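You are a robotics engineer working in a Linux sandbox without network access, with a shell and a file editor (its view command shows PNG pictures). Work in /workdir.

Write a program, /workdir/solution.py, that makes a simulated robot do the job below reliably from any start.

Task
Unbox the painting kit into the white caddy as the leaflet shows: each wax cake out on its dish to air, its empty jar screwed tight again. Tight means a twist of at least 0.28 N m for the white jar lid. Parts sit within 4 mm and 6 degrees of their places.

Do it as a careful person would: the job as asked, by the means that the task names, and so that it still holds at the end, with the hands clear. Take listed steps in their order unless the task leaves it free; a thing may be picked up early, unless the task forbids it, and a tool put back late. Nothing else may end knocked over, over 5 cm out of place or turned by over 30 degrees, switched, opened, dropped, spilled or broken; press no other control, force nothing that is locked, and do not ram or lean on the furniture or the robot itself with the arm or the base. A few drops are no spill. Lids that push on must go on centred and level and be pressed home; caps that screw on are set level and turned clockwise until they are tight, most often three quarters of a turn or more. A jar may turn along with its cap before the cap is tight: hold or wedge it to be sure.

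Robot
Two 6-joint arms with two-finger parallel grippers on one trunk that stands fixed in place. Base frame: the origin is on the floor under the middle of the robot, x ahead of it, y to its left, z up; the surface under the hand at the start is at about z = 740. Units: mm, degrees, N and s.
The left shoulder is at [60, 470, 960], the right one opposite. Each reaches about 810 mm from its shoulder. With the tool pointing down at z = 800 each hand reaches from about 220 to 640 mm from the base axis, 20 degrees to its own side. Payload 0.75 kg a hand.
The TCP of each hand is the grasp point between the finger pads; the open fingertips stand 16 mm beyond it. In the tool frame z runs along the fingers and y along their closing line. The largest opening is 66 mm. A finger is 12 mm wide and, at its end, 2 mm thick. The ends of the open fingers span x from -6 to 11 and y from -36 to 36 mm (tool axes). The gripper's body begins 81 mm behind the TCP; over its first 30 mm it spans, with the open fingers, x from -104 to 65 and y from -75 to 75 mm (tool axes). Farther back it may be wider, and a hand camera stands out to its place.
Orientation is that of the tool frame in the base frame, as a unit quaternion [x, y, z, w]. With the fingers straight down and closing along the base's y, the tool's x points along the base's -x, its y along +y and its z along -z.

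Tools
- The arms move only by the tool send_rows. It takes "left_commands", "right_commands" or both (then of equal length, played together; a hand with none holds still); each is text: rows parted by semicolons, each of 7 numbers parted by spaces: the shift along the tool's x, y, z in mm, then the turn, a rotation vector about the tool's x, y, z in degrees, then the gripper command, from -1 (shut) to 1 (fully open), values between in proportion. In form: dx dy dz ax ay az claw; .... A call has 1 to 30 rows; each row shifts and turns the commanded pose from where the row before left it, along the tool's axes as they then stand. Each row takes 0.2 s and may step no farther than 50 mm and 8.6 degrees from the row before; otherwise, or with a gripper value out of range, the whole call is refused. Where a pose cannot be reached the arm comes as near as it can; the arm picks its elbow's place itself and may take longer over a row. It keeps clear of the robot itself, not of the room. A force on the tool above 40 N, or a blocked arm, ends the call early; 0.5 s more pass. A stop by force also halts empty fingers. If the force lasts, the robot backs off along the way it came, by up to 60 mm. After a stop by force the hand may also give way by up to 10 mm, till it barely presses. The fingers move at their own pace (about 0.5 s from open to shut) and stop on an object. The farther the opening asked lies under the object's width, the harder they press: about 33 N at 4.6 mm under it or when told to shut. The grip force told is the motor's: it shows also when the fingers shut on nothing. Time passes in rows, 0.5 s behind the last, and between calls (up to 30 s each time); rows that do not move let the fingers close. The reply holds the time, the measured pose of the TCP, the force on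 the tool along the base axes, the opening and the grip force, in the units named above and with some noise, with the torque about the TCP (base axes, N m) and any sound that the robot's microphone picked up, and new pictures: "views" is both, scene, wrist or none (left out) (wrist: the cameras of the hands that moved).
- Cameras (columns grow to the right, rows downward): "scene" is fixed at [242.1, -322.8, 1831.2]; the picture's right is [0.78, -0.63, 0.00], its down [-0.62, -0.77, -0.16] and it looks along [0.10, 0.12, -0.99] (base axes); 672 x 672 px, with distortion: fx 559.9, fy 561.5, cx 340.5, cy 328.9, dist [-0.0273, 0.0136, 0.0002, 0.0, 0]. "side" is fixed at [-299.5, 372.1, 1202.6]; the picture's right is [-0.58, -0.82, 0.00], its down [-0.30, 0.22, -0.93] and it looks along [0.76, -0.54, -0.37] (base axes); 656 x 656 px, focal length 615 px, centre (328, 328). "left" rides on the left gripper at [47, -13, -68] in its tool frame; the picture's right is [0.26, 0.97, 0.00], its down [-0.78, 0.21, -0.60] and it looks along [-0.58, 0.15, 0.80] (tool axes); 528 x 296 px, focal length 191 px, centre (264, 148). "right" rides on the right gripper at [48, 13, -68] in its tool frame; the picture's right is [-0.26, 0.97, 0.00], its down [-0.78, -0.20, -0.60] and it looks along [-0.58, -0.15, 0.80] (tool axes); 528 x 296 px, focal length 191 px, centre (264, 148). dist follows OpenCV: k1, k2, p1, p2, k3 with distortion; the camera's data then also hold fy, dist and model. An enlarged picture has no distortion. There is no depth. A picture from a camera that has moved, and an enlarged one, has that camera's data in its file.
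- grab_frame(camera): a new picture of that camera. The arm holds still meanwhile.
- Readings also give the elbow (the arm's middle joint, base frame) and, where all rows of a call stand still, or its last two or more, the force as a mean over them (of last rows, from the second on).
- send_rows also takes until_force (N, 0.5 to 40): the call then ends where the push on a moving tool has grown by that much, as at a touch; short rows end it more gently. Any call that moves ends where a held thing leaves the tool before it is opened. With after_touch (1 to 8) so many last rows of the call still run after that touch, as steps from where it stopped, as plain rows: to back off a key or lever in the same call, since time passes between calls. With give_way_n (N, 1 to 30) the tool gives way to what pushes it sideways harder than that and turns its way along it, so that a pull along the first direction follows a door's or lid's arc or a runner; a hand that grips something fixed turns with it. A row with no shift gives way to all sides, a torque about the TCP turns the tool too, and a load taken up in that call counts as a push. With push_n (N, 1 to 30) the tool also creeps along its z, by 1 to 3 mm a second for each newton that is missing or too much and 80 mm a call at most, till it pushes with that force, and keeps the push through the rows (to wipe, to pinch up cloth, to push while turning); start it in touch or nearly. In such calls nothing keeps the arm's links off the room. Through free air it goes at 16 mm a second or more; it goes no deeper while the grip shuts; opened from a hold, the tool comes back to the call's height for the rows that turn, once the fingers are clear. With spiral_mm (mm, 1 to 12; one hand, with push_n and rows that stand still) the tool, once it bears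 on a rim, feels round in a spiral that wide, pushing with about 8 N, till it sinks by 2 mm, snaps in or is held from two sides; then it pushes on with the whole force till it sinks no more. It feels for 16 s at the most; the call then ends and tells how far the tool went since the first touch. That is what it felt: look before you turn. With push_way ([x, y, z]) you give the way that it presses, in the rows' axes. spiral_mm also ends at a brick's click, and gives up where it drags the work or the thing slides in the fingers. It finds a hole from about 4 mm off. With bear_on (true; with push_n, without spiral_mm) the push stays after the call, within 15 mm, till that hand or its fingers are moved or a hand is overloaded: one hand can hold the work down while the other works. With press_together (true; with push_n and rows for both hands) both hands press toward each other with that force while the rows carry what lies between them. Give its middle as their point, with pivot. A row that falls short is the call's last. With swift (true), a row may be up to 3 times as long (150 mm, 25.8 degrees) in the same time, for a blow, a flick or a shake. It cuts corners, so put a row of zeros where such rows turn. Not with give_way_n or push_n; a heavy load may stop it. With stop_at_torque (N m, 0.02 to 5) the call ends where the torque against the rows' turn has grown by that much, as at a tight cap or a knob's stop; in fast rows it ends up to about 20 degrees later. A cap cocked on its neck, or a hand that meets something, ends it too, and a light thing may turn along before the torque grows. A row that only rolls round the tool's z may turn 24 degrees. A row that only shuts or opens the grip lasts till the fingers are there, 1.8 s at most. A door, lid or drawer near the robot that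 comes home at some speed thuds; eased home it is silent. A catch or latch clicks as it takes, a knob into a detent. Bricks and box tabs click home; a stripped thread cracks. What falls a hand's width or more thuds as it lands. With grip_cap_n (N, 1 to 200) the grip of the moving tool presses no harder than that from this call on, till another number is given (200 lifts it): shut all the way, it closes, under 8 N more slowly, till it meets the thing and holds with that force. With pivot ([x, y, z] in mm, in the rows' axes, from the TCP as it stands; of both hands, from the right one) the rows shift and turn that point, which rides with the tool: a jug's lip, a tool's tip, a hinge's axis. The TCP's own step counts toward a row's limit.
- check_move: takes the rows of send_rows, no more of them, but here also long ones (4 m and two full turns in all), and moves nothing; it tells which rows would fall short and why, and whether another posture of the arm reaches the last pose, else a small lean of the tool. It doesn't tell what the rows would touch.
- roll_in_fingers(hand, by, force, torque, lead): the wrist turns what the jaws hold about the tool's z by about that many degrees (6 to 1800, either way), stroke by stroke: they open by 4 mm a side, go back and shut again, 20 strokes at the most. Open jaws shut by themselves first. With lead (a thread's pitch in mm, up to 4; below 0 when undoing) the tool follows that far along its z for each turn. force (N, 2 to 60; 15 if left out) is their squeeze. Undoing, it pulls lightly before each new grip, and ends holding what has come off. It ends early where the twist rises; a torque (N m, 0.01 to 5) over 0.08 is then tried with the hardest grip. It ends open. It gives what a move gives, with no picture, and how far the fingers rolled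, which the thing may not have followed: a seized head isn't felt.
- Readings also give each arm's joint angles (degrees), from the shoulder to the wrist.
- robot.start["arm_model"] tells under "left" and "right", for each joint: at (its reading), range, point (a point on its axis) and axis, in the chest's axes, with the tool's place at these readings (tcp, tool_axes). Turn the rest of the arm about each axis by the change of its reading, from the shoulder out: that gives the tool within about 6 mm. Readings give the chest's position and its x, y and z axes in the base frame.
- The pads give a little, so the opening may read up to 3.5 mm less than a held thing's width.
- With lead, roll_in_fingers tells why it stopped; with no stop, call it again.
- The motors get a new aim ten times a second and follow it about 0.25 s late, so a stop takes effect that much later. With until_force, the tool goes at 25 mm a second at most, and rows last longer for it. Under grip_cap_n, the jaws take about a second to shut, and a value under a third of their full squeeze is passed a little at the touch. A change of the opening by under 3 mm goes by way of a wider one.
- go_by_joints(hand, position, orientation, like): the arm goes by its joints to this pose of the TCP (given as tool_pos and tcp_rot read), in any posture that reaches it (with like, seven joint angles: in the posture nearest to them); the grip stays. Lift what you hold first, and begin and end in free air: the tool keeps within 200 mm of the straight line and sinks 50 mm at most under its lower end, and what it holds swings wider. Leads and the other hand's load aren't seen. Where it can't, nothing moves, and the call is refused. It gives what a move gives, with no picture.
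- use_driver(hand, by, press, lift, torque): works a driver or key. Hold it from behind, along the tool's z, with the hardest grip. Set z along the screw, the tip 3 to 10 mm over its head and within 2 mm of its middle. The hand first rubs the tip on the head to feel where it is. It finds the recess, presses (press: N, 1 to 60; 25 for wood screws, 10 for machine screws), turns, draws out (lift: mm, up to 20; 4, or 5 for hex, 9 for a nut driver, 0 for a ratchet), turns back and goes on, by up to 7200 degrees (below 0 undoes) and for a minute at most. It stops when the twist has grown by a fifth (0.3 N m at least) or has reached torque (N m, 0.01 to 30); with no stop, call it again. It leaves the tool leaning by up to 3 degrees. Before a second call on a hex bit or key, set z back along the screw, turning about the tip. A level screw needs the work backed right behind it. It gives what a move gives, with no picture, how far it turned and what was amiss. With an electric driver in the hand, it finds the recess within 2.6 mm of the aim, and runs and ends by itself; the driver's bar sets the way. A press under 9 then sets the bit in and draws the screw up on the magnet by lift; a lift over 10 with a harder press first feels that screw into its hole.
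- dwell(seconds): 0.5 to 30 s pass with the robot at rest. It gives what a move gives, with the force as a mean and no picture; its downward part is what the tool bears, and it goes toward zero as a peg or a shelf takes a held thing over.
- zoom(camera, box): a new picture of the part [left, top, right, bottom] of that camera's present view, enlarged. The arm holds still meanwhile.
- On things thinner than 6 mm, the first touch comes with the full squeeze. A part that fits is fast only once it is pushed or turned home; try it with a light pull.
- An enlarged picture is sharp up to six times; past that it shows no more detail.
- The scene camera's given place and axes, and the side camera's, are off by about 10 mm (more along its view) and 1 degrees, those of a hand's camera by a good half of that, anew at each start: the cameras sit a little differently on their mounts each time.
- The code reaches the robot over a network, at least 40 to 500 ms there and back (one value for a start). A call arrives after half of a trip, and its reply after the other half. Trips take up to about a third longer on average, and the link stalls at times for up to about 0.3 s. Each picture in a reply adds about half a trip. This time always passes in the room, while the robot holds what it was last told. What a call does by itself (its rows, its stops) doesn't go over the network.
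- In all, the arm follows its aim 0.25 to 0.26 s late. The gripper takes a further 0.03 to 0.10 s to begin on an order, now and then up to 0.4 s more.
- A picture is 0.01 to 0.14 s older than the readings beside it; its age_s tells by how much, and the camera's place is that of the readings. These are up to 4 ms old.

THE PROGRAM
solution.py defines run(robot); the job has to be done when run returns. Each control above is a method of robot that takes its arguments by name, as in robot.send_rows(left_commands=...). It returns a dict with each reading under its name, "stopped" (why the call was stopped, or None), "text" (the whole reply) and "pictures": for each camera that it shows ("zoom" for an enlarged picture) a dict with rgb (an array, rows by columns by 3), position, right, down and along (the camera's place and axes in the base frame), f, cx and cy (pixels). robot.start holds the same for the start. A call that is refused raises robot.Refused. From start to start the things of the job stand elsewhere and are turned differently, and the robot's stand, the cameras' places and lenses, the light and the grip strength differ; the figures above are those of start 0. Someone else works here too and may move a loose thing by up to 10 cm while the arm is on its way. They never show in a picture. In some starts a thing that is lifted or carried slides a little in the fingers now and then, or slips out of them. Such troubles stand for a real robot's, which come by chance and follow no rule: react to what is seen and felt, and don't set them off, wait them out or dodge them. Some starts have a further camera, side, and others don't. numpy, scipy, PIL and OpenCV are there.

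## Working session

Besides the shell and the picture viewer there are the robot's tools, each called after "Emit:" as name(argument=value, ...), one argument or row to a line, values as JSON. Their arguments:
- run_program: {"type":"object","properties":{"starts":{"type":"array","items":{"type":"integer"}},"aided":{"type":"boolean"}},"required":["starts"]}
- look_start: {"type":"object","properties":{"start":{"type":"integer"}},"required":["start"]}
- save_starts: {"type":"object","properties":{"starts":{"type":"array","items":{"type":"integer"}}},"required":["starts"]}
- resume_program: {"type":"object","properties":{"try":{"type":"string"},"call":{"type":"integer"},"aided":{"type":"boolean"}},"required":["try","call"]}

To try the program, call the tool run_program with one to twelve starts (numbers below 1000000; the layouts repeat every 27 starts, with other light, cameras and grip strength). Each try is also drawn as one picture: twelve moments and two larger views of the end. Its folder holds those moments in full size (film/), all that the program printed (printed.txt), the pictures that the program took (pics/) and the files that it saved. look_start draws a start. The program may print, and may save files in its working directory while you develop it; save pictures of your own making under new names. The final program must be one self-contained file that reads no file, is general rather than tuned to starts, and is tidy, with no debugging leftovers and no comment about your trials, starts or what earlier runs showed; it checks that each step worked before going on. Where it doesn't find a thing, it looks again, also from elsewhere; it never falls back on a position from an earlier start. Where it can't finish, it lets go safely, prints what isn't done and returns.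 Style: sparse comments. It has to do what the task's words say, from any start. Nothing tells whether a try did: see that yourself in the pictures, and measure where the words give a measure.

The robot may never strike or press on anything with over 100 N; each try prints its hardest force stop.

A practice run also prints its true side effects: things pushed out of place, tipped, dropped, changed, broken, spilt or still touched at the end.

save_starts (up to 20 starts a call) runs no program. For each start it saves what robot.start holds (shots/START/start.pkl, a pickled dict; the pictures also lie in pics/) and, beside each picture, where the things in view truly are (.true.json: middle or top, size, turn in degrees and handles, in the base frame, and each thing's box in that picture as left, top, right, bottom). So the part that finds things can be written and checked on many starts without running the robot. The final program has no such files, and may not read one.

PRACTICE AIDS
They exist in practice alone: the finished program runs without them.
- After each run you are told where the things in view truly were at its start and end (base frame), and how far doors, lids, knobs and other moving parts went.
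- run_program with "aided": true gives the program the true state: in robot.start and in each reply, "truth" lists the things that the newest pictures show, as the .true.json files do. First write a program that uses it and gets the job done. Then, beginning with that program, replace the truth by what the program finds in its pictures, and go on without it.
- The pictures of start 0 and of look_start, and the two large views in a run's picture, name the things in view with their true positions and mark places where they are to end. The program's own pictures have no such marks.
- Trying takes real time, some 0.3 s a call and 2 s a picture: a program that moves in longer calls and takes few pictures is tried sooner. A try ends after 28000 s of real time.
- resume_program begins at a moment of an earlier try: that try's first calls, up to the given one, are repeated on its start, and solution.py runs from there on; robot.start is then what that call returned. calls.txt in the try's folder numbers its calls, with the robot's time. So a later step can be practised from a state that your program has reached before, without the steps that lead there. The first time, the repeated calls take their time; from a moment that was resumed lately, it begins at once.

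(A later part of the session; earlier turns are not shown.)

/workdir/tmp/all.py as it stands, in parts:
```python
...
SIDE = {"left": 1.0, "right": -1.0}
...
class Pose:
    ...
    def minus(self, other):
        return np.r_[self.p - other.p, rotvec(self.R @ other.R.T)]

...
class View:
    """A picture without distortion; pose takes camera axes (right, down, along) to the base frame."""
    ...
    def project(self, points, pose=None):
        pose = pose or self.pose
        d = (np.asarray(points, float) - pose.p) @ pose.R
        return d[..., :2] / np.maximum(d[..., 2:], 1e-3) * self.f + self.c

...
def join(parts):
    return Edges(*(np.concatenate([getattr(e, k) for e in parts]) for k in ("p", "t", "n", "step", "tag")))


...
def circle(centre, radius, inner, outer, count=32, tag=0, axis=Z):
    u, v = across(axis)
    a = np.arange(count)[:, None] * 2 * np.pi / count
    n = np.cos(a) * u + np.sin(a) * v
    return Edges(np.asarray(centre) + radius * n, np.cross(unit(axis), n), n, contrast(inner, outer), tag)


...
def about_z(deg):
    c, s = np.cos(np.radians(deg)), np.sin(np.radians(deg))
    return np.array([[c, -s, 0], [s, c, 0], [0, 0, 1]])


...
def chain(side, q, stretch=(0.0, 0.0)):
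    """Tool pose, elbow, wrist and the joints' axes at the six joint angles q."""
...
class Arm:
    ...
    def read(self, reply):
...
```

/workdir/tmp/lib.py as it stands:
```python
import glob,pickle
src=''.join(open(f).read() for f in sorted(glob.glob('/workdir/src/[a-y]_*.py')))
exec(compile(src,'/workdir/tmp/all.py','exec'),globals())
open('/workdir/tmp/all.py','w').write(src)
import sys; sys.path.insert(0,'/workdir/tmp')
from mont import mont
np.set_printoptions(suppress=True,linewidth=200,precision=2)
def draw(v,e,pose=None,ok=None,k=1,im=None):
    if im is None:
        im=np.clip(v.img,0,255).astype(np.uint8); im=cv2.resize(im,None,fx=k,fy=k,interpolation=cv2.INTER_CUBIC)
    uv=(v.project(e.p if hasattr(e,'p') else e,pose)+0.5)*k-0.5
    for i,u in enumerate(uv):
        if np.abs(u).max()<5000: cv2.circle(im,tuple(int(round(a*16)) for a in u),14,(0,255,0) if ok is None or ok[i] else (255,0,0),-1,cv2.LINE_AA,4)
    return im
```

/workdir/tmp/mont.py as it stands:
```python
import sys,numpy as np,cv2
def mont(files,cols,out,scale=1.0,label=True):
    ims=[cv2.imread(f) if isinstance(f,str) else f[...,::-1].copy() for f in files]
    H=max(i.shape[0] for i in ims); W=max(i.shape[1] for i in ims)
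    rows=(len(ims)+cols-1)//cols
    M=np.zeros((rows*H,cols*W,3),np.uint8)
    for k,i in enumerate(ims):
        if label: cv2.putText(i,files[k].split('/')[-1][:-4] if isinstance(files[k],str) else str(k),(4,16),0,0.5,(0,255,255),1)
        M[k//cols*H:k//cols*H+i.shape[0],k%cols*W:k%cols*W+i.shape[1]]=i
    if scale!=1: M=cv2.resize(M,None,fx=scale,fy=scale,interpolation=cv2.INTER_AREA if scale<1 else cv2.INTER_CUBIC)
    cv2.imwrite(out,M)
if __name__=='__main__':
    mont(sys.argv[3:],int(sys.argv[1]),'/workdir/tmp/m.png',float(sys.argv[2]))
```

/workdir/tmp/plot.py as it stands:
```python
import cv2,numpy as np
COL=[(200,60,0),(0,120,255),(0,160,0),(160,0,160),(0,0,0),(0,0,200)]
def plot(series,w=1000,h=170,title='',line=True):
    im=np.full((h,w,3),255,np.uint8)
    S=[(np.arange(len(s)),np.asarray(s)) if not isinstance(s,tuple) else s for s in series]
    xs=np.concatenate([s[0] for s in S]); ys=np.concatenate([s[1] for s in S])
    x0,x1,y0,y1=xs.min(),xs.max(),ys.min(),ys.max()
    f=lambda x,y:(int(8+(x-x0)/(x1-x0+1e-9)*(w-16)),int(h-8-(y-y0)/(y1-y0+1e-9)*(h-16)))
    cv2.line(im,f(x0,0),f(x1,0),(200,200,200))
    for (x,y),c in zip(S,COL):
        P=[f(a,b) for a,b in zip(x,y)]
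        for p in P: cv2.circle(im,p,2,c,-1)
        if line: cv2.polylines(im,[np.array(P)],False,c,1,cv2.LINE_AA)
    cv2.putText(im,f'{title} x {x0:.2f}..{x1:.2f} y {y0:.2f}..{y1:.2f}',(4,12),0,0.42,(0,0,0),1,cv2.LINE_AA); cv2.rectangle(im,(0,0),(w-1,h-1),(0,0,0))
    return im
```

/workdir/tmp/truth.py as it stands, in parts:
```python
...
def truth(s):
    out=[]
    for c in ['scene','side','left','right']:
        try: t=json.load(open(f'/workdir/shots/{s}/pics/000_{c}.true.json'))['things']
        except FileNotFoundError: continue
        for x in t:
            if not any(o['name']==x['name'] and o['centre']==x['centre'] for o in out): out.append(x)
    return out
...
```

View /workdir/tmp/m.png

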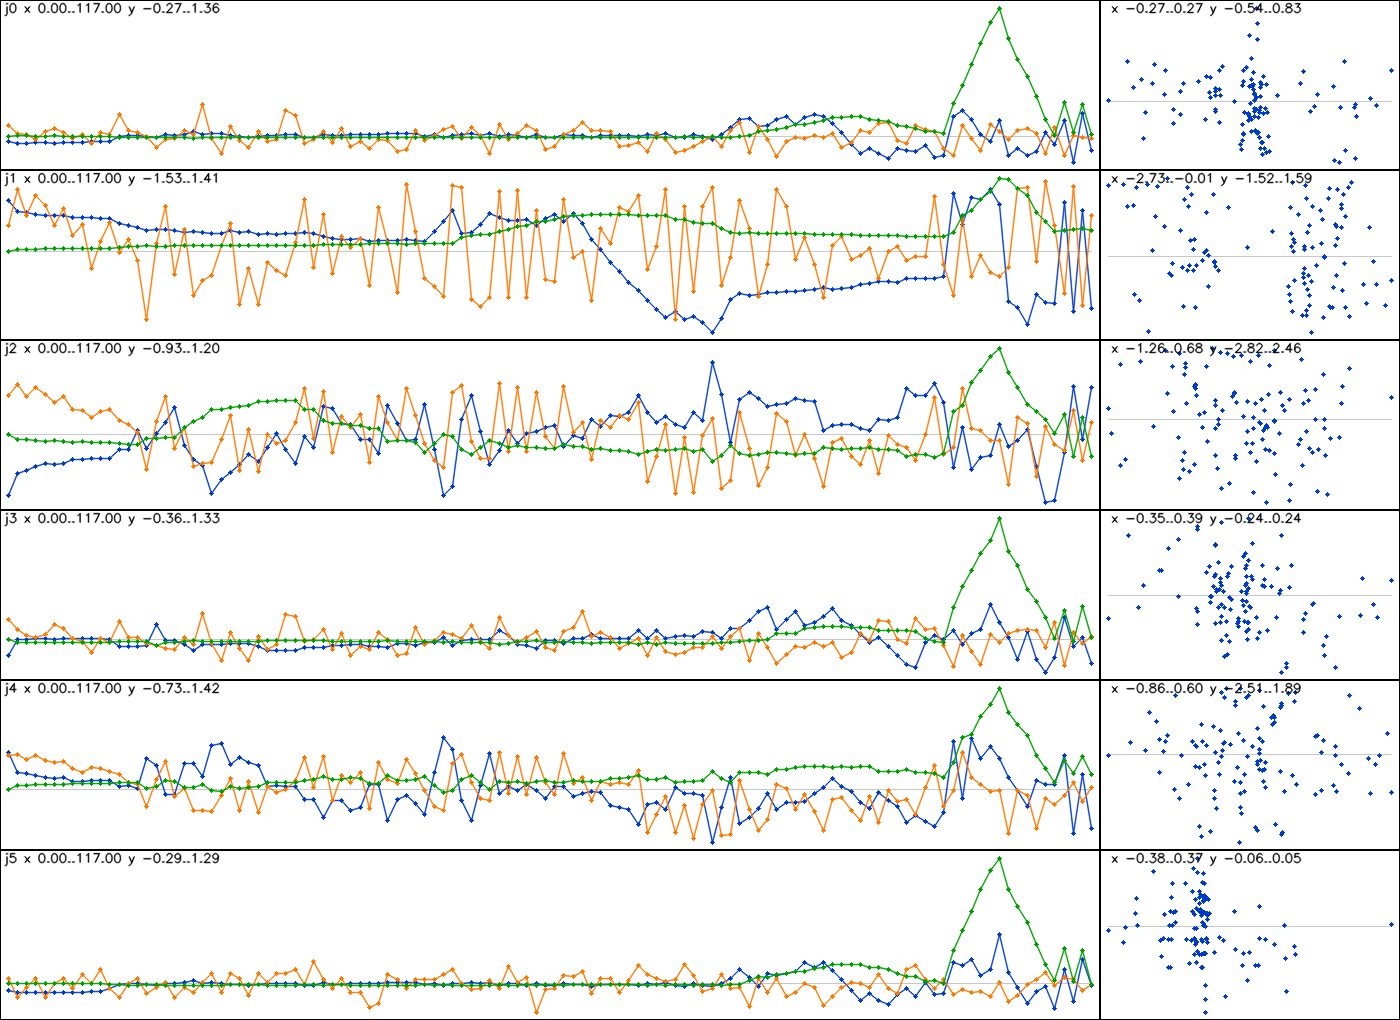

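```bash
cd /workdir && cat > tmp/fr3.py <<'E'
exec(open('/workdir/tmp/lib.py').read())
import sys
from plot import plot
L=pickle.load(open(sys.argv[1],'rb')); n=sys.argv[2]; s=SIDE[n]
E=[];C=[];F=[]
for i,e in enumerate(L[4:]):
    if e['c'] not in('send_rows','dwell'): continue
    q,a=e['q'][n],e['aim'][n]; r=e['r']
    if not E: T0=chain(s,q)[0]; W=about_z(-s*q[0]); B=np.kron(np.eye(2),W.T)
    E.append(B@chain(s,q)[0].minus(chain(s,a)[0])); C.append(B@chain(s,a)[0].minus(T0)); F.append(B@np.r_[r[n+'_ft_force'],r[n+'_ft_torque']])
E,C,F=map(np.array,(E,C,F))
cv2.imwrite('tmp/m.png',np.vstack([np.hstack([plot([E[:,j],F[:,j]/F[:,j].std()*E[:,j].std()*0.5,C[:,j]/np.abs(C[:,j]).max()*np.abs(E[:,j]).max()],1100,title='radial tang z rr pitch yaw'.split()[j]),plot([(E[:,j],F[:,j])],300,line=False)]) for j in range(6)]))
E
python3 tmp/fr3.py runs/010_start0/log.pkl left
```

```text
(no output)
```

View /workdir/tmp/m.png

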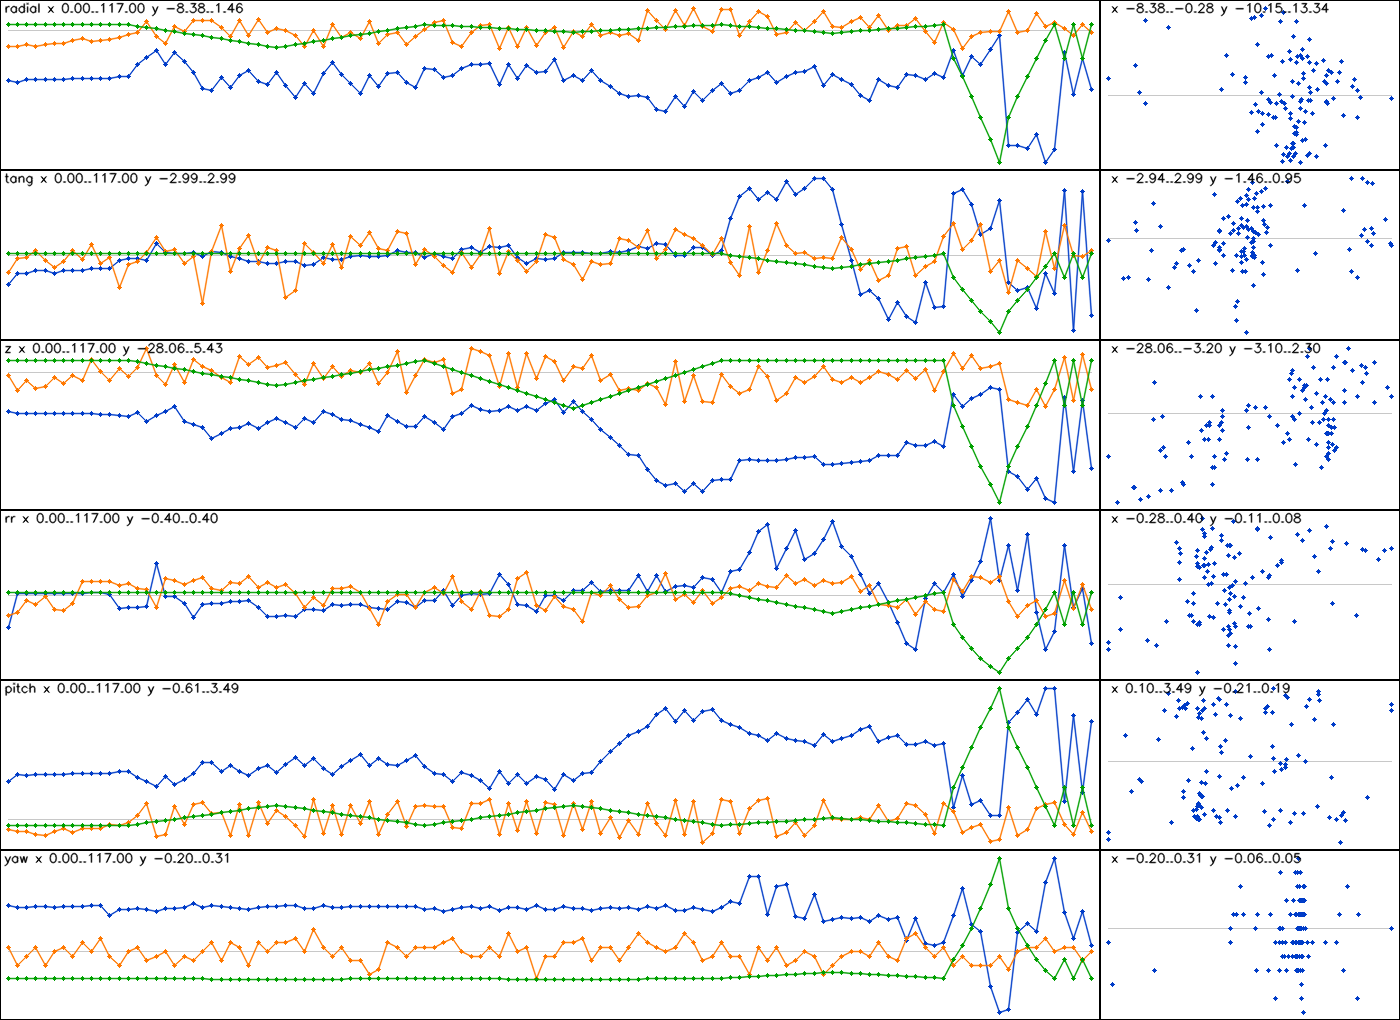

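```bash
cd /workdir && python3 - <<'E'
exec(open('/workdir/tmp/lib.py').read())
L=pickle.load(open('runs/010_start0/log.pkl','rb')); n='left'
for i,e in enumerate(L[3:75]):
    r=e['r']
    if 'left_tool_pos' not in r: continue
    q=np.delete(r['left_joint angles'],2); T=chain(1,q)
    print(i,e['c'][:5],r['left_joint angles'],r['left_tool_pos'],r['left_tcp_rot'],r['left_elbow'],'aim',e['aim'][n][[1,2,4]],'fk-told',(T[0].p-r['left_tool_pos']).round(1)) if i<8 or 14<i<34 or 50<i<62 else 0
E
```

```text
0 send_ [56.9, 49.3, 0.0, 43.7, -0.1, 87.3, 27.1] [368.2, -3.2, 895.4] [0.257, 0.966, 0.002, -0.001] [204.9, 246.8, 1110.1] aim [49.18 42.29 87.52] fk-told [ 0.6  0.1 -0.7]
1 send_ [56.9, 49.4, 0.0, 43.5, -0.1, 87.2, 27.1] [369.4, -4.3, 894.9] [0.257, 0.966, 0.001, 0.001] [204.9, 246.8, 1110.1] aim [49.18 42.29 87.52] fk-told [-0.   0.4 -0.1]
2 send_ [56.9, 49.6, 0.0, 43.1, -0.3, 87.4, 27.1] [369.7, -4.0, 894.5] [0.257, 0.966, 0.003, 0.001] [206.0, 245.9, 1109.1] aim [49.18 42.29 87.52] fk-told [ 0.5 -0.   0.4]
3 send_ [56.9, 49.7, 0.0, 43.1, -0.3, 87.4, 27.1] [369.8, -4.1, 894.5] [0.257, 0.966, 0.003, 0.001] [206.0, 245.9, 1109.1] aim [49.18 42.29 87.52] fk-told [ 0.4  0.2 -0.6]
4 send_ [56.9, 49.7, 0.0, 43.1, -0.3, 87.5, 27.1] [369.9, -4.1, 894.5] [0.257, 0.966, 0.003, 0.001] [206.0, 245.9, 1109.1] aim [49.18 42.29 87.52] fk-told [ 0.1  0.5 -0.6]
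6 send_ [56.9, 49.7, 0.0, 43.0, -0.3, 87.5, 27.1] [369.9, -4.1, 894.5] [0.257, 0.966, 0.003, 0.001] [206.0, 245.9, 1109.1] aim [49.18 42.29 87.52] fk-told [ 0.3  0.2 -0.1]
15 send_ [56.9, 49.8, 0.0, 42.9, -0.3, 87.5, 27.1] [370.0, -4.1, 894.3] [0.257, 0.966, 0.003, 0.001] [206.0, 245.8, 1107.9] aim [49.18 42.29 87.52] fk-told [ 0.3 -0.  -0.3]
16 send_ [56.9, 49.8, 0.0, 42.9, -0.3, 87.5, 27.0] [370.0, -4.1, 894.3] [0.257, 0.966, 0.003, 0.001] [206.0, 245.8, 1107.9] aim [49.18 42.29 87.52] fk-told [ 0.3 -0.  -0.3]
17 dwell [56.9, 49.9, 0.0, 42.8, -0.2, 87.6, 27.0] [370.3, -4.0, 894.0] [0.257, 0.966, 0.003, 0.0] [206.0, 245.8, 1107.9] aim [49.18 42.29 87.52] fk-told [-0.3 -0.3 -0.5]
18 dwell [56.9, 49.9, 0.0, 42.8, -0.2, 87.6, 27.0] [370.4, -4.0, 893.7] [0.257, 0.966, 0.003, 0.0] [206.1, 245.9, 1106.9] aim [49.18 42.29 87.52] fk-told [-0.4 -0.3 -0.2]
19 send_ [56.9, 50.0, 0.0, 42.7, -0.2, 87.6, 27.0] [370.4, -4.0, 893.6] [0.257, 0.966, 0.003, 0.0] [207.0, 246.2, 1106.9] aim [49.18 42.49 87.52] fk-told [-0.3 -0.5 -0.6]
20 send_ [56.9, 50.0, 0.0, 43.2, -0.2, 87.2, 27.0] [370.2, -3.8, 890.7] [0.257, 0.966, 0.004, -0.001] [207.0, 246.2, 1106.9] aim [49.18 42.69 87.52] fk-told [-0.3 -0.3 -0.3]
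21 send_ [56.9, 50.0, 0.0, 43.2, -0.4, 87.3, 27.0] [370.6, -3.2, 890.9] [0.257, 0.966, 0.006, 0.0] [207.0, 246.2, 1106.9] aim [49.18 42.89 87.52] fk-told [-0.3 -0.2 -0.5]
22 send_ [56.9, 50.0, 0.0, 43.2, -0.3, 87.7, 27.0] [369.4, -2.0, 890.6] [0.257, 0.966, 0.007, -0.004] [207.0, 246.2, 1106.9] aim [49.18 43.09 87.52] fk-told [-0.2 -0.4 -0.2]
23 send_ [56.9, 50.0, 0.0, 43.2, -0.3, 87.7, 27.0] [369.4, -2.1, 890.6] [0.257, 0.966, 0.007, -0.004] [207.0, 246.2, 1106.9] aim [49.18 43.29 87.52] fk-told [-0.2 -0.3 -0.2]
24 send_ [56.9, 50.0, 0.0, 44.0, -0.3, 87.3, 27.0] [368.7, -1.0, 886.4] [0.257, 0.966, 0.009, -0.007] [207.0, 244.9, 1106.9] aim [49.18 43.49 87.52] fk-told [-0.4 -0.  -0.1]
25 send_ [56.9, 50.0, 0.0, 44.3, -0.2, 87.3, 27.0] [367.9, 0.3, 884.6] [0.257, 0.966, 0.01, -0.009] [207.0, 244.9, 1106.9] aim [49.18 43.69 87.52] fk-told [-0.5 -0.5  0.1]
26 send_ [56.9, 50.1, 0.0, 44.6, -0.2, 87.4, 27.0] [366.8, 1.7, 883.0] [0.257, 0.966, 0.014, -0.012] [207.0, 244.9, 1106.9] aim [49.18 43.89 87.52] fk-told [-0.3 -0.6 -0.8]
27 send_ [56.9, 50.1, 0.0, 45.2, -0.2, 87.0, 27.0] [366.5, 2.5, 879.6] [0.257, 0.966, 0.015, -0.013] [207.0, 244.9, 1106.9] aim [49.18 44.09 87.52] fk-told [-0.6 -0.5 -0.5]
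28 send_ [56.9, 50.0, 0.0, 45.2, -0.2, 87.0, 27.0] [366.5, 2.4, 879.6] [0.257, 0.966, 0.015, -0.013] [207.0, 244.9, 1106.9] aim [49.18 44.29 87.52] fk-told [-0.5 -0.6  0.5]
29 send_ [56.9, 50.0, 0.0, 45.3, -0.2, 87.3, 27.0] [365.6, 3.5, 879.6] [0.257, 0.966, 0.017, -0.015] [207.0, 244.9, 1106.9] aim [49.18 44.49 87.52] fk-told [-0.4 -0.5  0. ]
30 send_ [56.9, 50.1, 0.0, 45.4, -0.2, 87.2, 27.0] [365.5, 3.5, 878.8] [0.257, 0.966, 0.017, -0.015] [207.0, 244.9, 1106.9] aim [49.18 44.69 87.52] fk-told [-0.4 -0.3 -0.6]
31 send_ [56.9, 50.0, 0.0, 45.5, -0.2, 87.3, 27.0] [365.2, 3.8, 878.7] [0.257, 0.966, 0.018, -0.016] [207.0, 244.9, 1106.9] aim [49.18 44.89 87.52] fk-told [-0.4 -0.1 -0.1]
32 send_ [56.9, 50.1, 0.0, 45.8, -0.2, 87.3, 27.0] [364.4, 5.0, 876.7] [0.257, 0.966, 0.02, -0.019] [207.0, 244.9, 1106.9] aim [49.18 45.09 87.52] fk-told [-0.3 -0.2 -0.5]
33 send_ [56.9, 50.1, 0.0, 45.8, -0.2, 87.6, 27.0] [363.8, 5.8, 876.9] [0.257, 0.966, 0.021, -0.021] [207.0, 244.9, 1106.9] aim [49.18 45.29 87.52] fk-told [-0.3 -0.1 -0.7]
51 send_ [56.9, 50.2, 0.0, 42.8, -0.3, 87.4, 27.0] [370.7, -4.1, 890.6] [0.257, 0.966, 0.004, -0.001] [207.1, 244.9, 1106.0] aim [49.38 42.29 87.52] fk-told [-0.2 -0.3 -0.1]
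52 send_ [56.9, 50.3, 0.0, 43.4, -0.3, 86.9, 27.0] [370.2, -3.5, 887.1] [0.257, 0.966, 0.005, -0.001] [207.1, 244.9, 1106.0] aim [49.58 42.29 87.52] fk-told [-0.1 -0.3 -0.7]
53 send_ [56.9, 50.2, 0.0, 43.3, -0.2, 87.1, 27.0] [370.1, -3.5, 887.9] [0.257, 0.966, 0.005, -0.002] [207.1, 244.9, 1106.0] aim [49.78 42.29 87.52] fk-told [-0.4 -0.3  0. ]
54 send_ [56.9, 50.8, 0.0, 42.4, -0.3, 87.8, 27.0] [370.5, -3.5, 886.4] [0.257, 0.966, 0.008, -0.005] [207.8, 243.8, 1103.0] aim [49.98 42.29 87.52] fk-told [-0.4 -0.3  0.3]
55 send_ [56.9, 51.0, 0.0, 42.1, -0.3, 88.1, 27.0] [370.6, -3.5, 886.3] [0.257, 0.966, 0.009, -0.006] [208.0, 243.0, 1101.8] aim [50.18 42.29 87.52] fk-told [-0.6 -0.2 -0. ]
56 send_ [56.9, 51.1, 0.0, 42.6, -0.3, 87.6, 27.0] [370.3, -3.4, 883.3] [0.257, 0.966, 0.009, -0.006] [208.0, 243.0, 1101.8] aim [50.38 42.29 87.52] fk-told [-0.4 -0.  -0.6]
57 send_ [56.9, 51.1, 0.0, 43.0, -0.3, 87.1, 27.0] [370.4, -3.1, 881.0] [0.257, 0.966, 0.009, -0.006] [208.0, 243.0, 1101.8] aim [50.58 42.29 87.52] fk-told [-0.4 -0.5 -0.4]
58 send_ [56.9, 51.4, 0.0, 42.8, -0.4, 87.7, 27.0] [369.5, -1.8, 879.3] [0.257, 0.966, 0.013, -0.009] [208.0, 242.9, 1100.9] aim [50.78 42.29 87.52] fk-told [-0.2 -0.2 -0.6]
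59 send_ [56.9, 51.6, 0.0, 42.5, -0.4, 87.6, 27.0] [370.1, -2.6, 878.1] [0.257, 0.966, 0.012, -0.009] [209.0, 242.0, 1098.9] aim [50.98 42.29 87.52] fk-told [-0.1 -0.4  0.2]
60 send_ [56.9, 51.8, 0.0, 42.7, -0.2, 87.7, 27.0] [369.1, -1.9, 875.2] [0.257, 0.966, 0.014, -0.012] [209.0, 242.0, 1098.9] aim [51.18 42.29 87.52] fk-told [-0.5 -0.3  0.1]
61 send_ [56.9, 52.0, 0.0, 42.6, -0.2, 87.6, 27.0] [369.2, -2.5, 874.1] [0.257, 0.966, 0.014, -0.012] [208.9, 241.0, 1098.0] aim [51.38 42.29 87.52] fk-told [-0.3 -0.1 -0.3]
```

```bash
cd /workdir
python3 - <<'E'
exec(open('/workdir/tmp/lib.py').read())
L=pickle.load(open('runs/009_start0/log.pkl','rb'))
ims=[]
for e in L:
    if 'pose' in e:
        v=View(e['r']['pictures']['zoom']); T=Pose(*e['pose'])
        im=np.clip((v.img/255)**0.6*255,0,255).astype(np.uint8)
        for ax,c in zip((X,Y,Z),((255,0,0),(0,255,0),(0,0,255))):
            for k in range(-10,11): cv2.circle(im,tuple(v.project(T(-81*Z+ax*k*10)).round().astype(int).tolist()),2 if k>0 else 1,c,-1)
        ims.append(im)
cv2.imwrite('tmp/m.png',np.vstack([np.hstack(ims[:2]),np.hstack(ims[2:])])[...,::-1])
E
```

```text
(no output)
```

View /workdir/tmp/m.png

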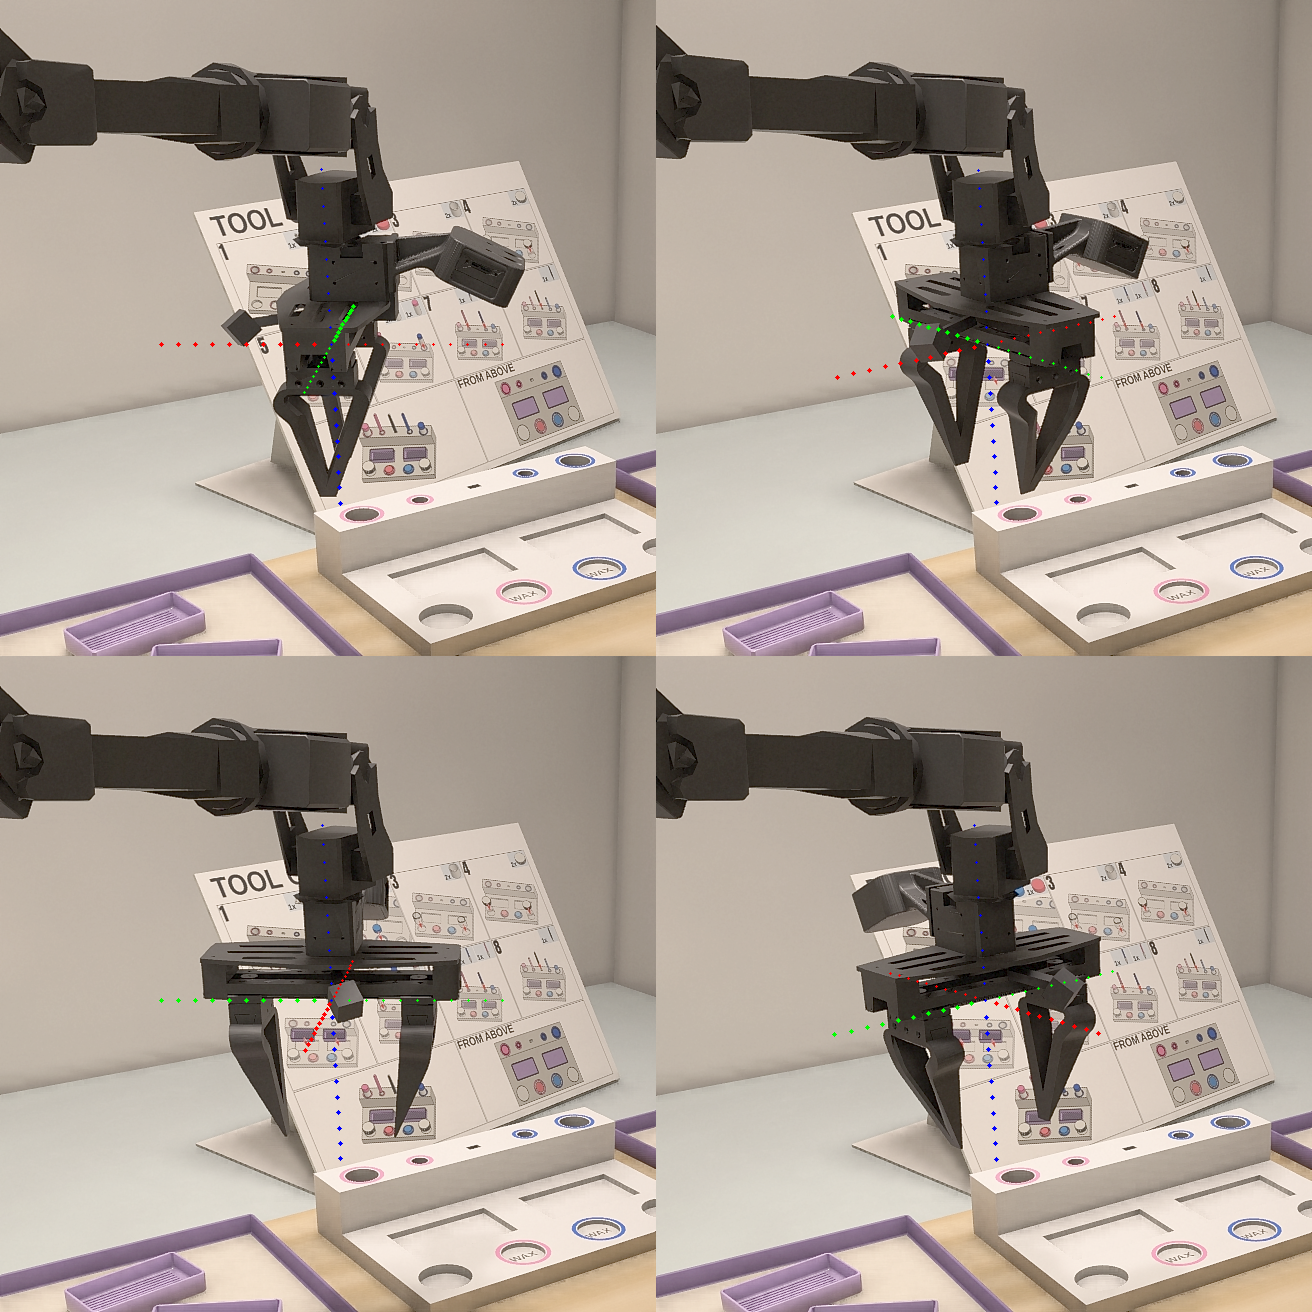

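```bash
cd /workdir
cat tmp/truth.py; python3 - <<'E'
import sys; sys.path.insert(0,'/workdir/tmp')
from truth import truth
import numpy as np
for s in range(27):
    T=truth(s); tw=[t for t in T if 'tweez' in t['name']]
    C=np.array(tw[0]['centre'])+[43,282,0]; C=np.round((C-[20,-5,0])/50)*50+[20,-5,0]; C[2]=0
    f=lambda k:' '.join('(%d,%d,%d)'%tuple(np.array(t['centre'])-C-[0,0,740]) for t in T if k in t['name'])
    print(s,C[:2].astype(int),'jar',f('wax jar'),'tray',f('tray'),'tube',f('pink drill'),f('blue drill'))
E
python3 -c "
import pickle;d=pickle.load(open('/workdir/shots/9/start.pkl','rb'));print(d.keys());print({k:v for k,v in d['pictures']['scene'].items() if k!='rgb'})"; head -c 900 shots/9/pics/000_scene.true.json
```

```text
import json,glob
def truth(s):
    out=[]
    for c in ['scene','side','left','right']:
        try: t=json.load(open(f'/workdir/shots/{s}/pics/000_{c}.true.json'))['things']
        except FileNotFoundError: continue
        for x in t:
            if not any(o['name']==x['name'] and o['centre']==x['centre'] for o in out): out.append(x)
    return out
if __name__=='__main__':
  import collections
  d=collections.defaultdict(list)
  for s in range(27):
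    for x in truth(s): d[x['name']].append((s,[int(v) for v in x['centre']],int(x['yaw']),x['tilt']))
  for k,v in d.items():
    print(k)
    print('  '+'; '.join(f"{s}:{c[0]},{c[1]},{c[2]} y{y}"+(f' T{t}' if t else '') for s,c,y,t in v))
0 [ 470 -155] jar (-79,364,27) (-131,419,14) tray (-47,235,21) (51,290,21) tube (81,-429,27) (8,-191,40)
1 [420 -55] jar (-131,418,18) (-100,285,27) tray (-20,282,21) (60,282,21) tube (-159,-91,36) (132,-376,36)
2 [420 -55] jar (-99,233,27) (-129,91,23) tray (-5,223,21) (72,298,21) tube (125,-160,36) (149,-287,27)
3 [420 -55] jar (-130,89,23) (-80,309,33) tray (-19,282,21) (60,282,21) tube (133,-376,36) (-37,-374,40)
4 [ 470 -105] jar (-85,415,19) (-158,58,23) tray (-75,320,28) (60,282,21) tube (56,-275,40) (-17,-190,40)
5 [470 -55] jar (-112,367,27) (-155,73,23) tray (-46,309,21) (55,210,21) tube (97,-306,40) (170,-308,12)
6 [520 -55] jar (-161,128,23) (13,323,27) tray (-28,232,21) (65,240,21) tube (-132,-252,40) (166,-313,27)
7 [470 -55] jar (-123,419,14) (-138,292,27) tray (-20,282,21) (61,337,21) tube (130,-351,36) (-64,-440,12)
8 [420 -55] jar (154,313,14) (-69,419,18) tray (-43,265,21) (60,282,21) tube (149,45,27) (-3,-432,27)
9 [420 -55] jar (-85,238,33) (155,302,18) tray (-51,330,21) (60,282,21) tube (165,-260,27) (149,-374,27)
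10 [420 -55] jar (-63,413,19) tray (38,277,21) (154,286,14) tube (163,-366,27) (-130,-365,40)
11 [420 -55] jar (-111,367,27) (67,364,27) tray (-11,308,21) (69,274,21) tube (-57,-433,27) (153,-182,27)
12 [ 520 -105] jar (147,247,20) (-101,294,33) tray (-20,282,21) (60,282,21) tube (-130,-96,36) (-132,-292,40)
13 [ 470 -105] jar (-165,140,23) (41,213,27) tray (-67,314,21) (60,307,21) tube (11,-194,40) (96,-290,40)
14 [ 420 -105] jar (-39,364,27) (-116,368,27) tray (-21,240,21) (60,282,21) tube (45,-291,40) (-142,-258,40)
15 [420 -55] jar (-112,298,27) (145,56,20) tray (-20,282,21) (71,293,21) tube (150,-278,27) (172,-193,12)
16 [420 -55] jar (-97,424,14) (49,324,27) tray (-30,247,21) (150,306,14) tube (-140,-237,40) (160,-233,20)
17 [420 -55] jar (60,213,27) (-86,352,33) tray (-20,282,21) (68,297,21) tube (-108,-195,40) (123,-49,36)
18 [ 470 -105] jar (-164,0,23) (-147,119,23) tray (-113,318,21) (60,282,21) tube (81,-255,40) (-161,-108,36)
19 [420 -55] jar (-138,413,19) (-134,-3,23) tray (-13,246,21) (60,282,21) tube (-133,-334,40) (-112,-190,40)
20 [420 -55] jar (-141,35,23) (-142,-58,23) tray (-54,226,21) (78,251,21) tube (21,-445,27) (166,-211,13)
21 [420 -55] jar (-140,308,27) (-56,413,19) tray (-47,320,21) (40,342,21) tube (111,-425,27) (-133,-304,40)
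22 [ 470 -105] jar (20,199,27) (-146,420,14) tray (-111,260,21) (35,327,21) tube (127,-340,36) (76,-316,40)
23 [470 -55] jar (-139,421,14) (-146,98,23) tray (-30,311,21) (77,305,21) tube (123,-88,36) (31,-432,27)
24 [470 -55] jar (-110,272,27) (-119,197,27) tray (-20,282,21) (56,330,21) tube (155,-91,27) (162,-220,12)
25 [520 -55] jar (-152,130,23) (69,327,27) tray (-36,310,21) (52,224,21) tube (133,-358,36) (78,-266,40)
26 [ 470 -105] jar (-135,88,23) (-92,268,27) tray (-20,282,21) (60,282,21) tube (-13,-419,27) (-131,-212,40)
dict_keys(['stopped', 'text', 'time', 'left_tool_pos', 'left_tcp_rot', 'left_ft_force', 'left_ft_torque', 'left_gripper_width', 'left_grip_force', 'left_joint angles', 'left_elbow', 'right_tool_pos', 'right_tcp_rot', 'right_ft_force', 'right_ft_torque', 'right_gripper_width', 'right_grip_force', 'right_joint angles', 'right_elbow', 'chest position', 'chest axes', 'pictures', 'arm_model'])
{'position': array([  60.5, -221.7, 2152.4]), 'right': array([ 0.3586, -0.9335,  0.    ]), 'down': array([-0.9019, -0.3464, -0.258 ]), 'along': array([ 0.2408,  0.0925, -0.9662]), 'f': 800.9, 'cx': 340.5, 'cy': 328.9, 'fy': 803.2, 'dist': array([-0.0273,  0.0136,  0.0002,  0.    ,  0.    ]), 'model': 'radial', 'age_s': 0.118}
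{"time_s": 0.0, "things": [{"name": "wax jar", "centre": [335.0, 183.0, 773.0], "size": [38.0, 38.0, 28.0], "yaw": -135.0, "tilt": 82, "foot_top_z": [748.0, 798.0], "box": [185, 302, 209, 322]}, {"name": "pink wax cake", "centre": [317.0, 274.0, 758.0], "size": [29.0, 29.0, 10.0], "yaw": -90.0, "tilt": 0, "foot_top_z": [753.0, 763.0], "box": [142, 296, 159, 312]}, {"name": "lilac sorting tray", "centre": [369.0, 275.0, 761.0], "size": [88.0, 48.0, 16.0], "yaw": -77.0, "tilt": 0, "foot_top_z": [753.0, 769.0], "box": [135, 264, 185, 293]}, {"name": "pink placing pen", "centre": [377.0, -283.0, 778.0], "size": [13.0, 13.0, 120.0], "yaw": 90.0, "tilt": 90, "foot_top_z": [771.0, 785.0], "box": [441, 350, 463, 404]}, {"name": "pink drill tube", "centre": [585.0, -315.0, 767.0], "size": [25.0, 25.0, 54.0], "yaw": 41.0, "tilt": 0, "foot_top_z": [740.0, 794.0], "box": [496, 273, 515, 295]}, {"nam
```

```bash
cd /workdir && python3 - <<'E'
exec(open('/workdir/tmp/lib.py').read())
import os
for d in ['runs/004_start4','runs/006_start2','runs/007_start1']:
    L=pickle.load(open(d+'/log.pkl','rb'))
    print(d,[(e.get('tag'),list(e['r']['pictures']) if 'r' in e else list(e)) for e in L][:14])
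E
```

```text
runs/004_start4 [('start', ['scene', 'right', 'left', 'side']), ('zero', []), ('park', []), ('scene', ['scene']), ('caddy', ['zoom']), ('boxl', ['zoom']), ('boxr', ['zoom']), ('c1', ['zoom']), ('c2', ['zoom']), ('pens', ['zoom']), ('a', []), ('step', []), ('step', []), ('step', [])]
runs/006_start2 [('start', ['scene', 'right', 'left', 'side']), ('park', []), ('scene', ['scene']), ('caddy', ['zoom']), ('boxl', ['zoom']), ('boxr', ['zoom']), ('c1', ['zoom']), ('c2', ['zoom']), ('pose', ['left']), ('pose', ['left']), ('pose', ['left']), ('pose', ['left']), ('pose', ['left']), ('pose', ['left'])]
runs/007_start1 [('start', ['scene', 'right', 'left', 'side']), ('park', []), ('pose', ['left']), ('g', ['left']), ('fing', ['zoom']), ('g', ['left']), ('fing', ['zoom']), ('g', ['left']), ('fing', ['zoom']), ('g', ['left']), ('fing', ['zoom']), ('park', []), ('park', []), ('pose', ['right'])]
```

```bash
cd /workdir && python3 - <<'E'
exec(open('/workdir/tmp/lib.py').read())
ims=[]
for d,tags in (('runs/004_start4',('boxl','pens')),('runs/006_start2',('boxl','boxr'))):
    L=pickle.load(open(d+'/log.pkl','rb'))
    for e in L:
        if e.get('tag') in tags: ims.append(e['r']['pictures']['zoom']['rgb'])
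cv2.imwrite('tmp/m.png',np.vstack([np.hstack(ims[:2]),np.hstack(ims[2:4])])[...,::-1])
E
```

```text
(no output)
```

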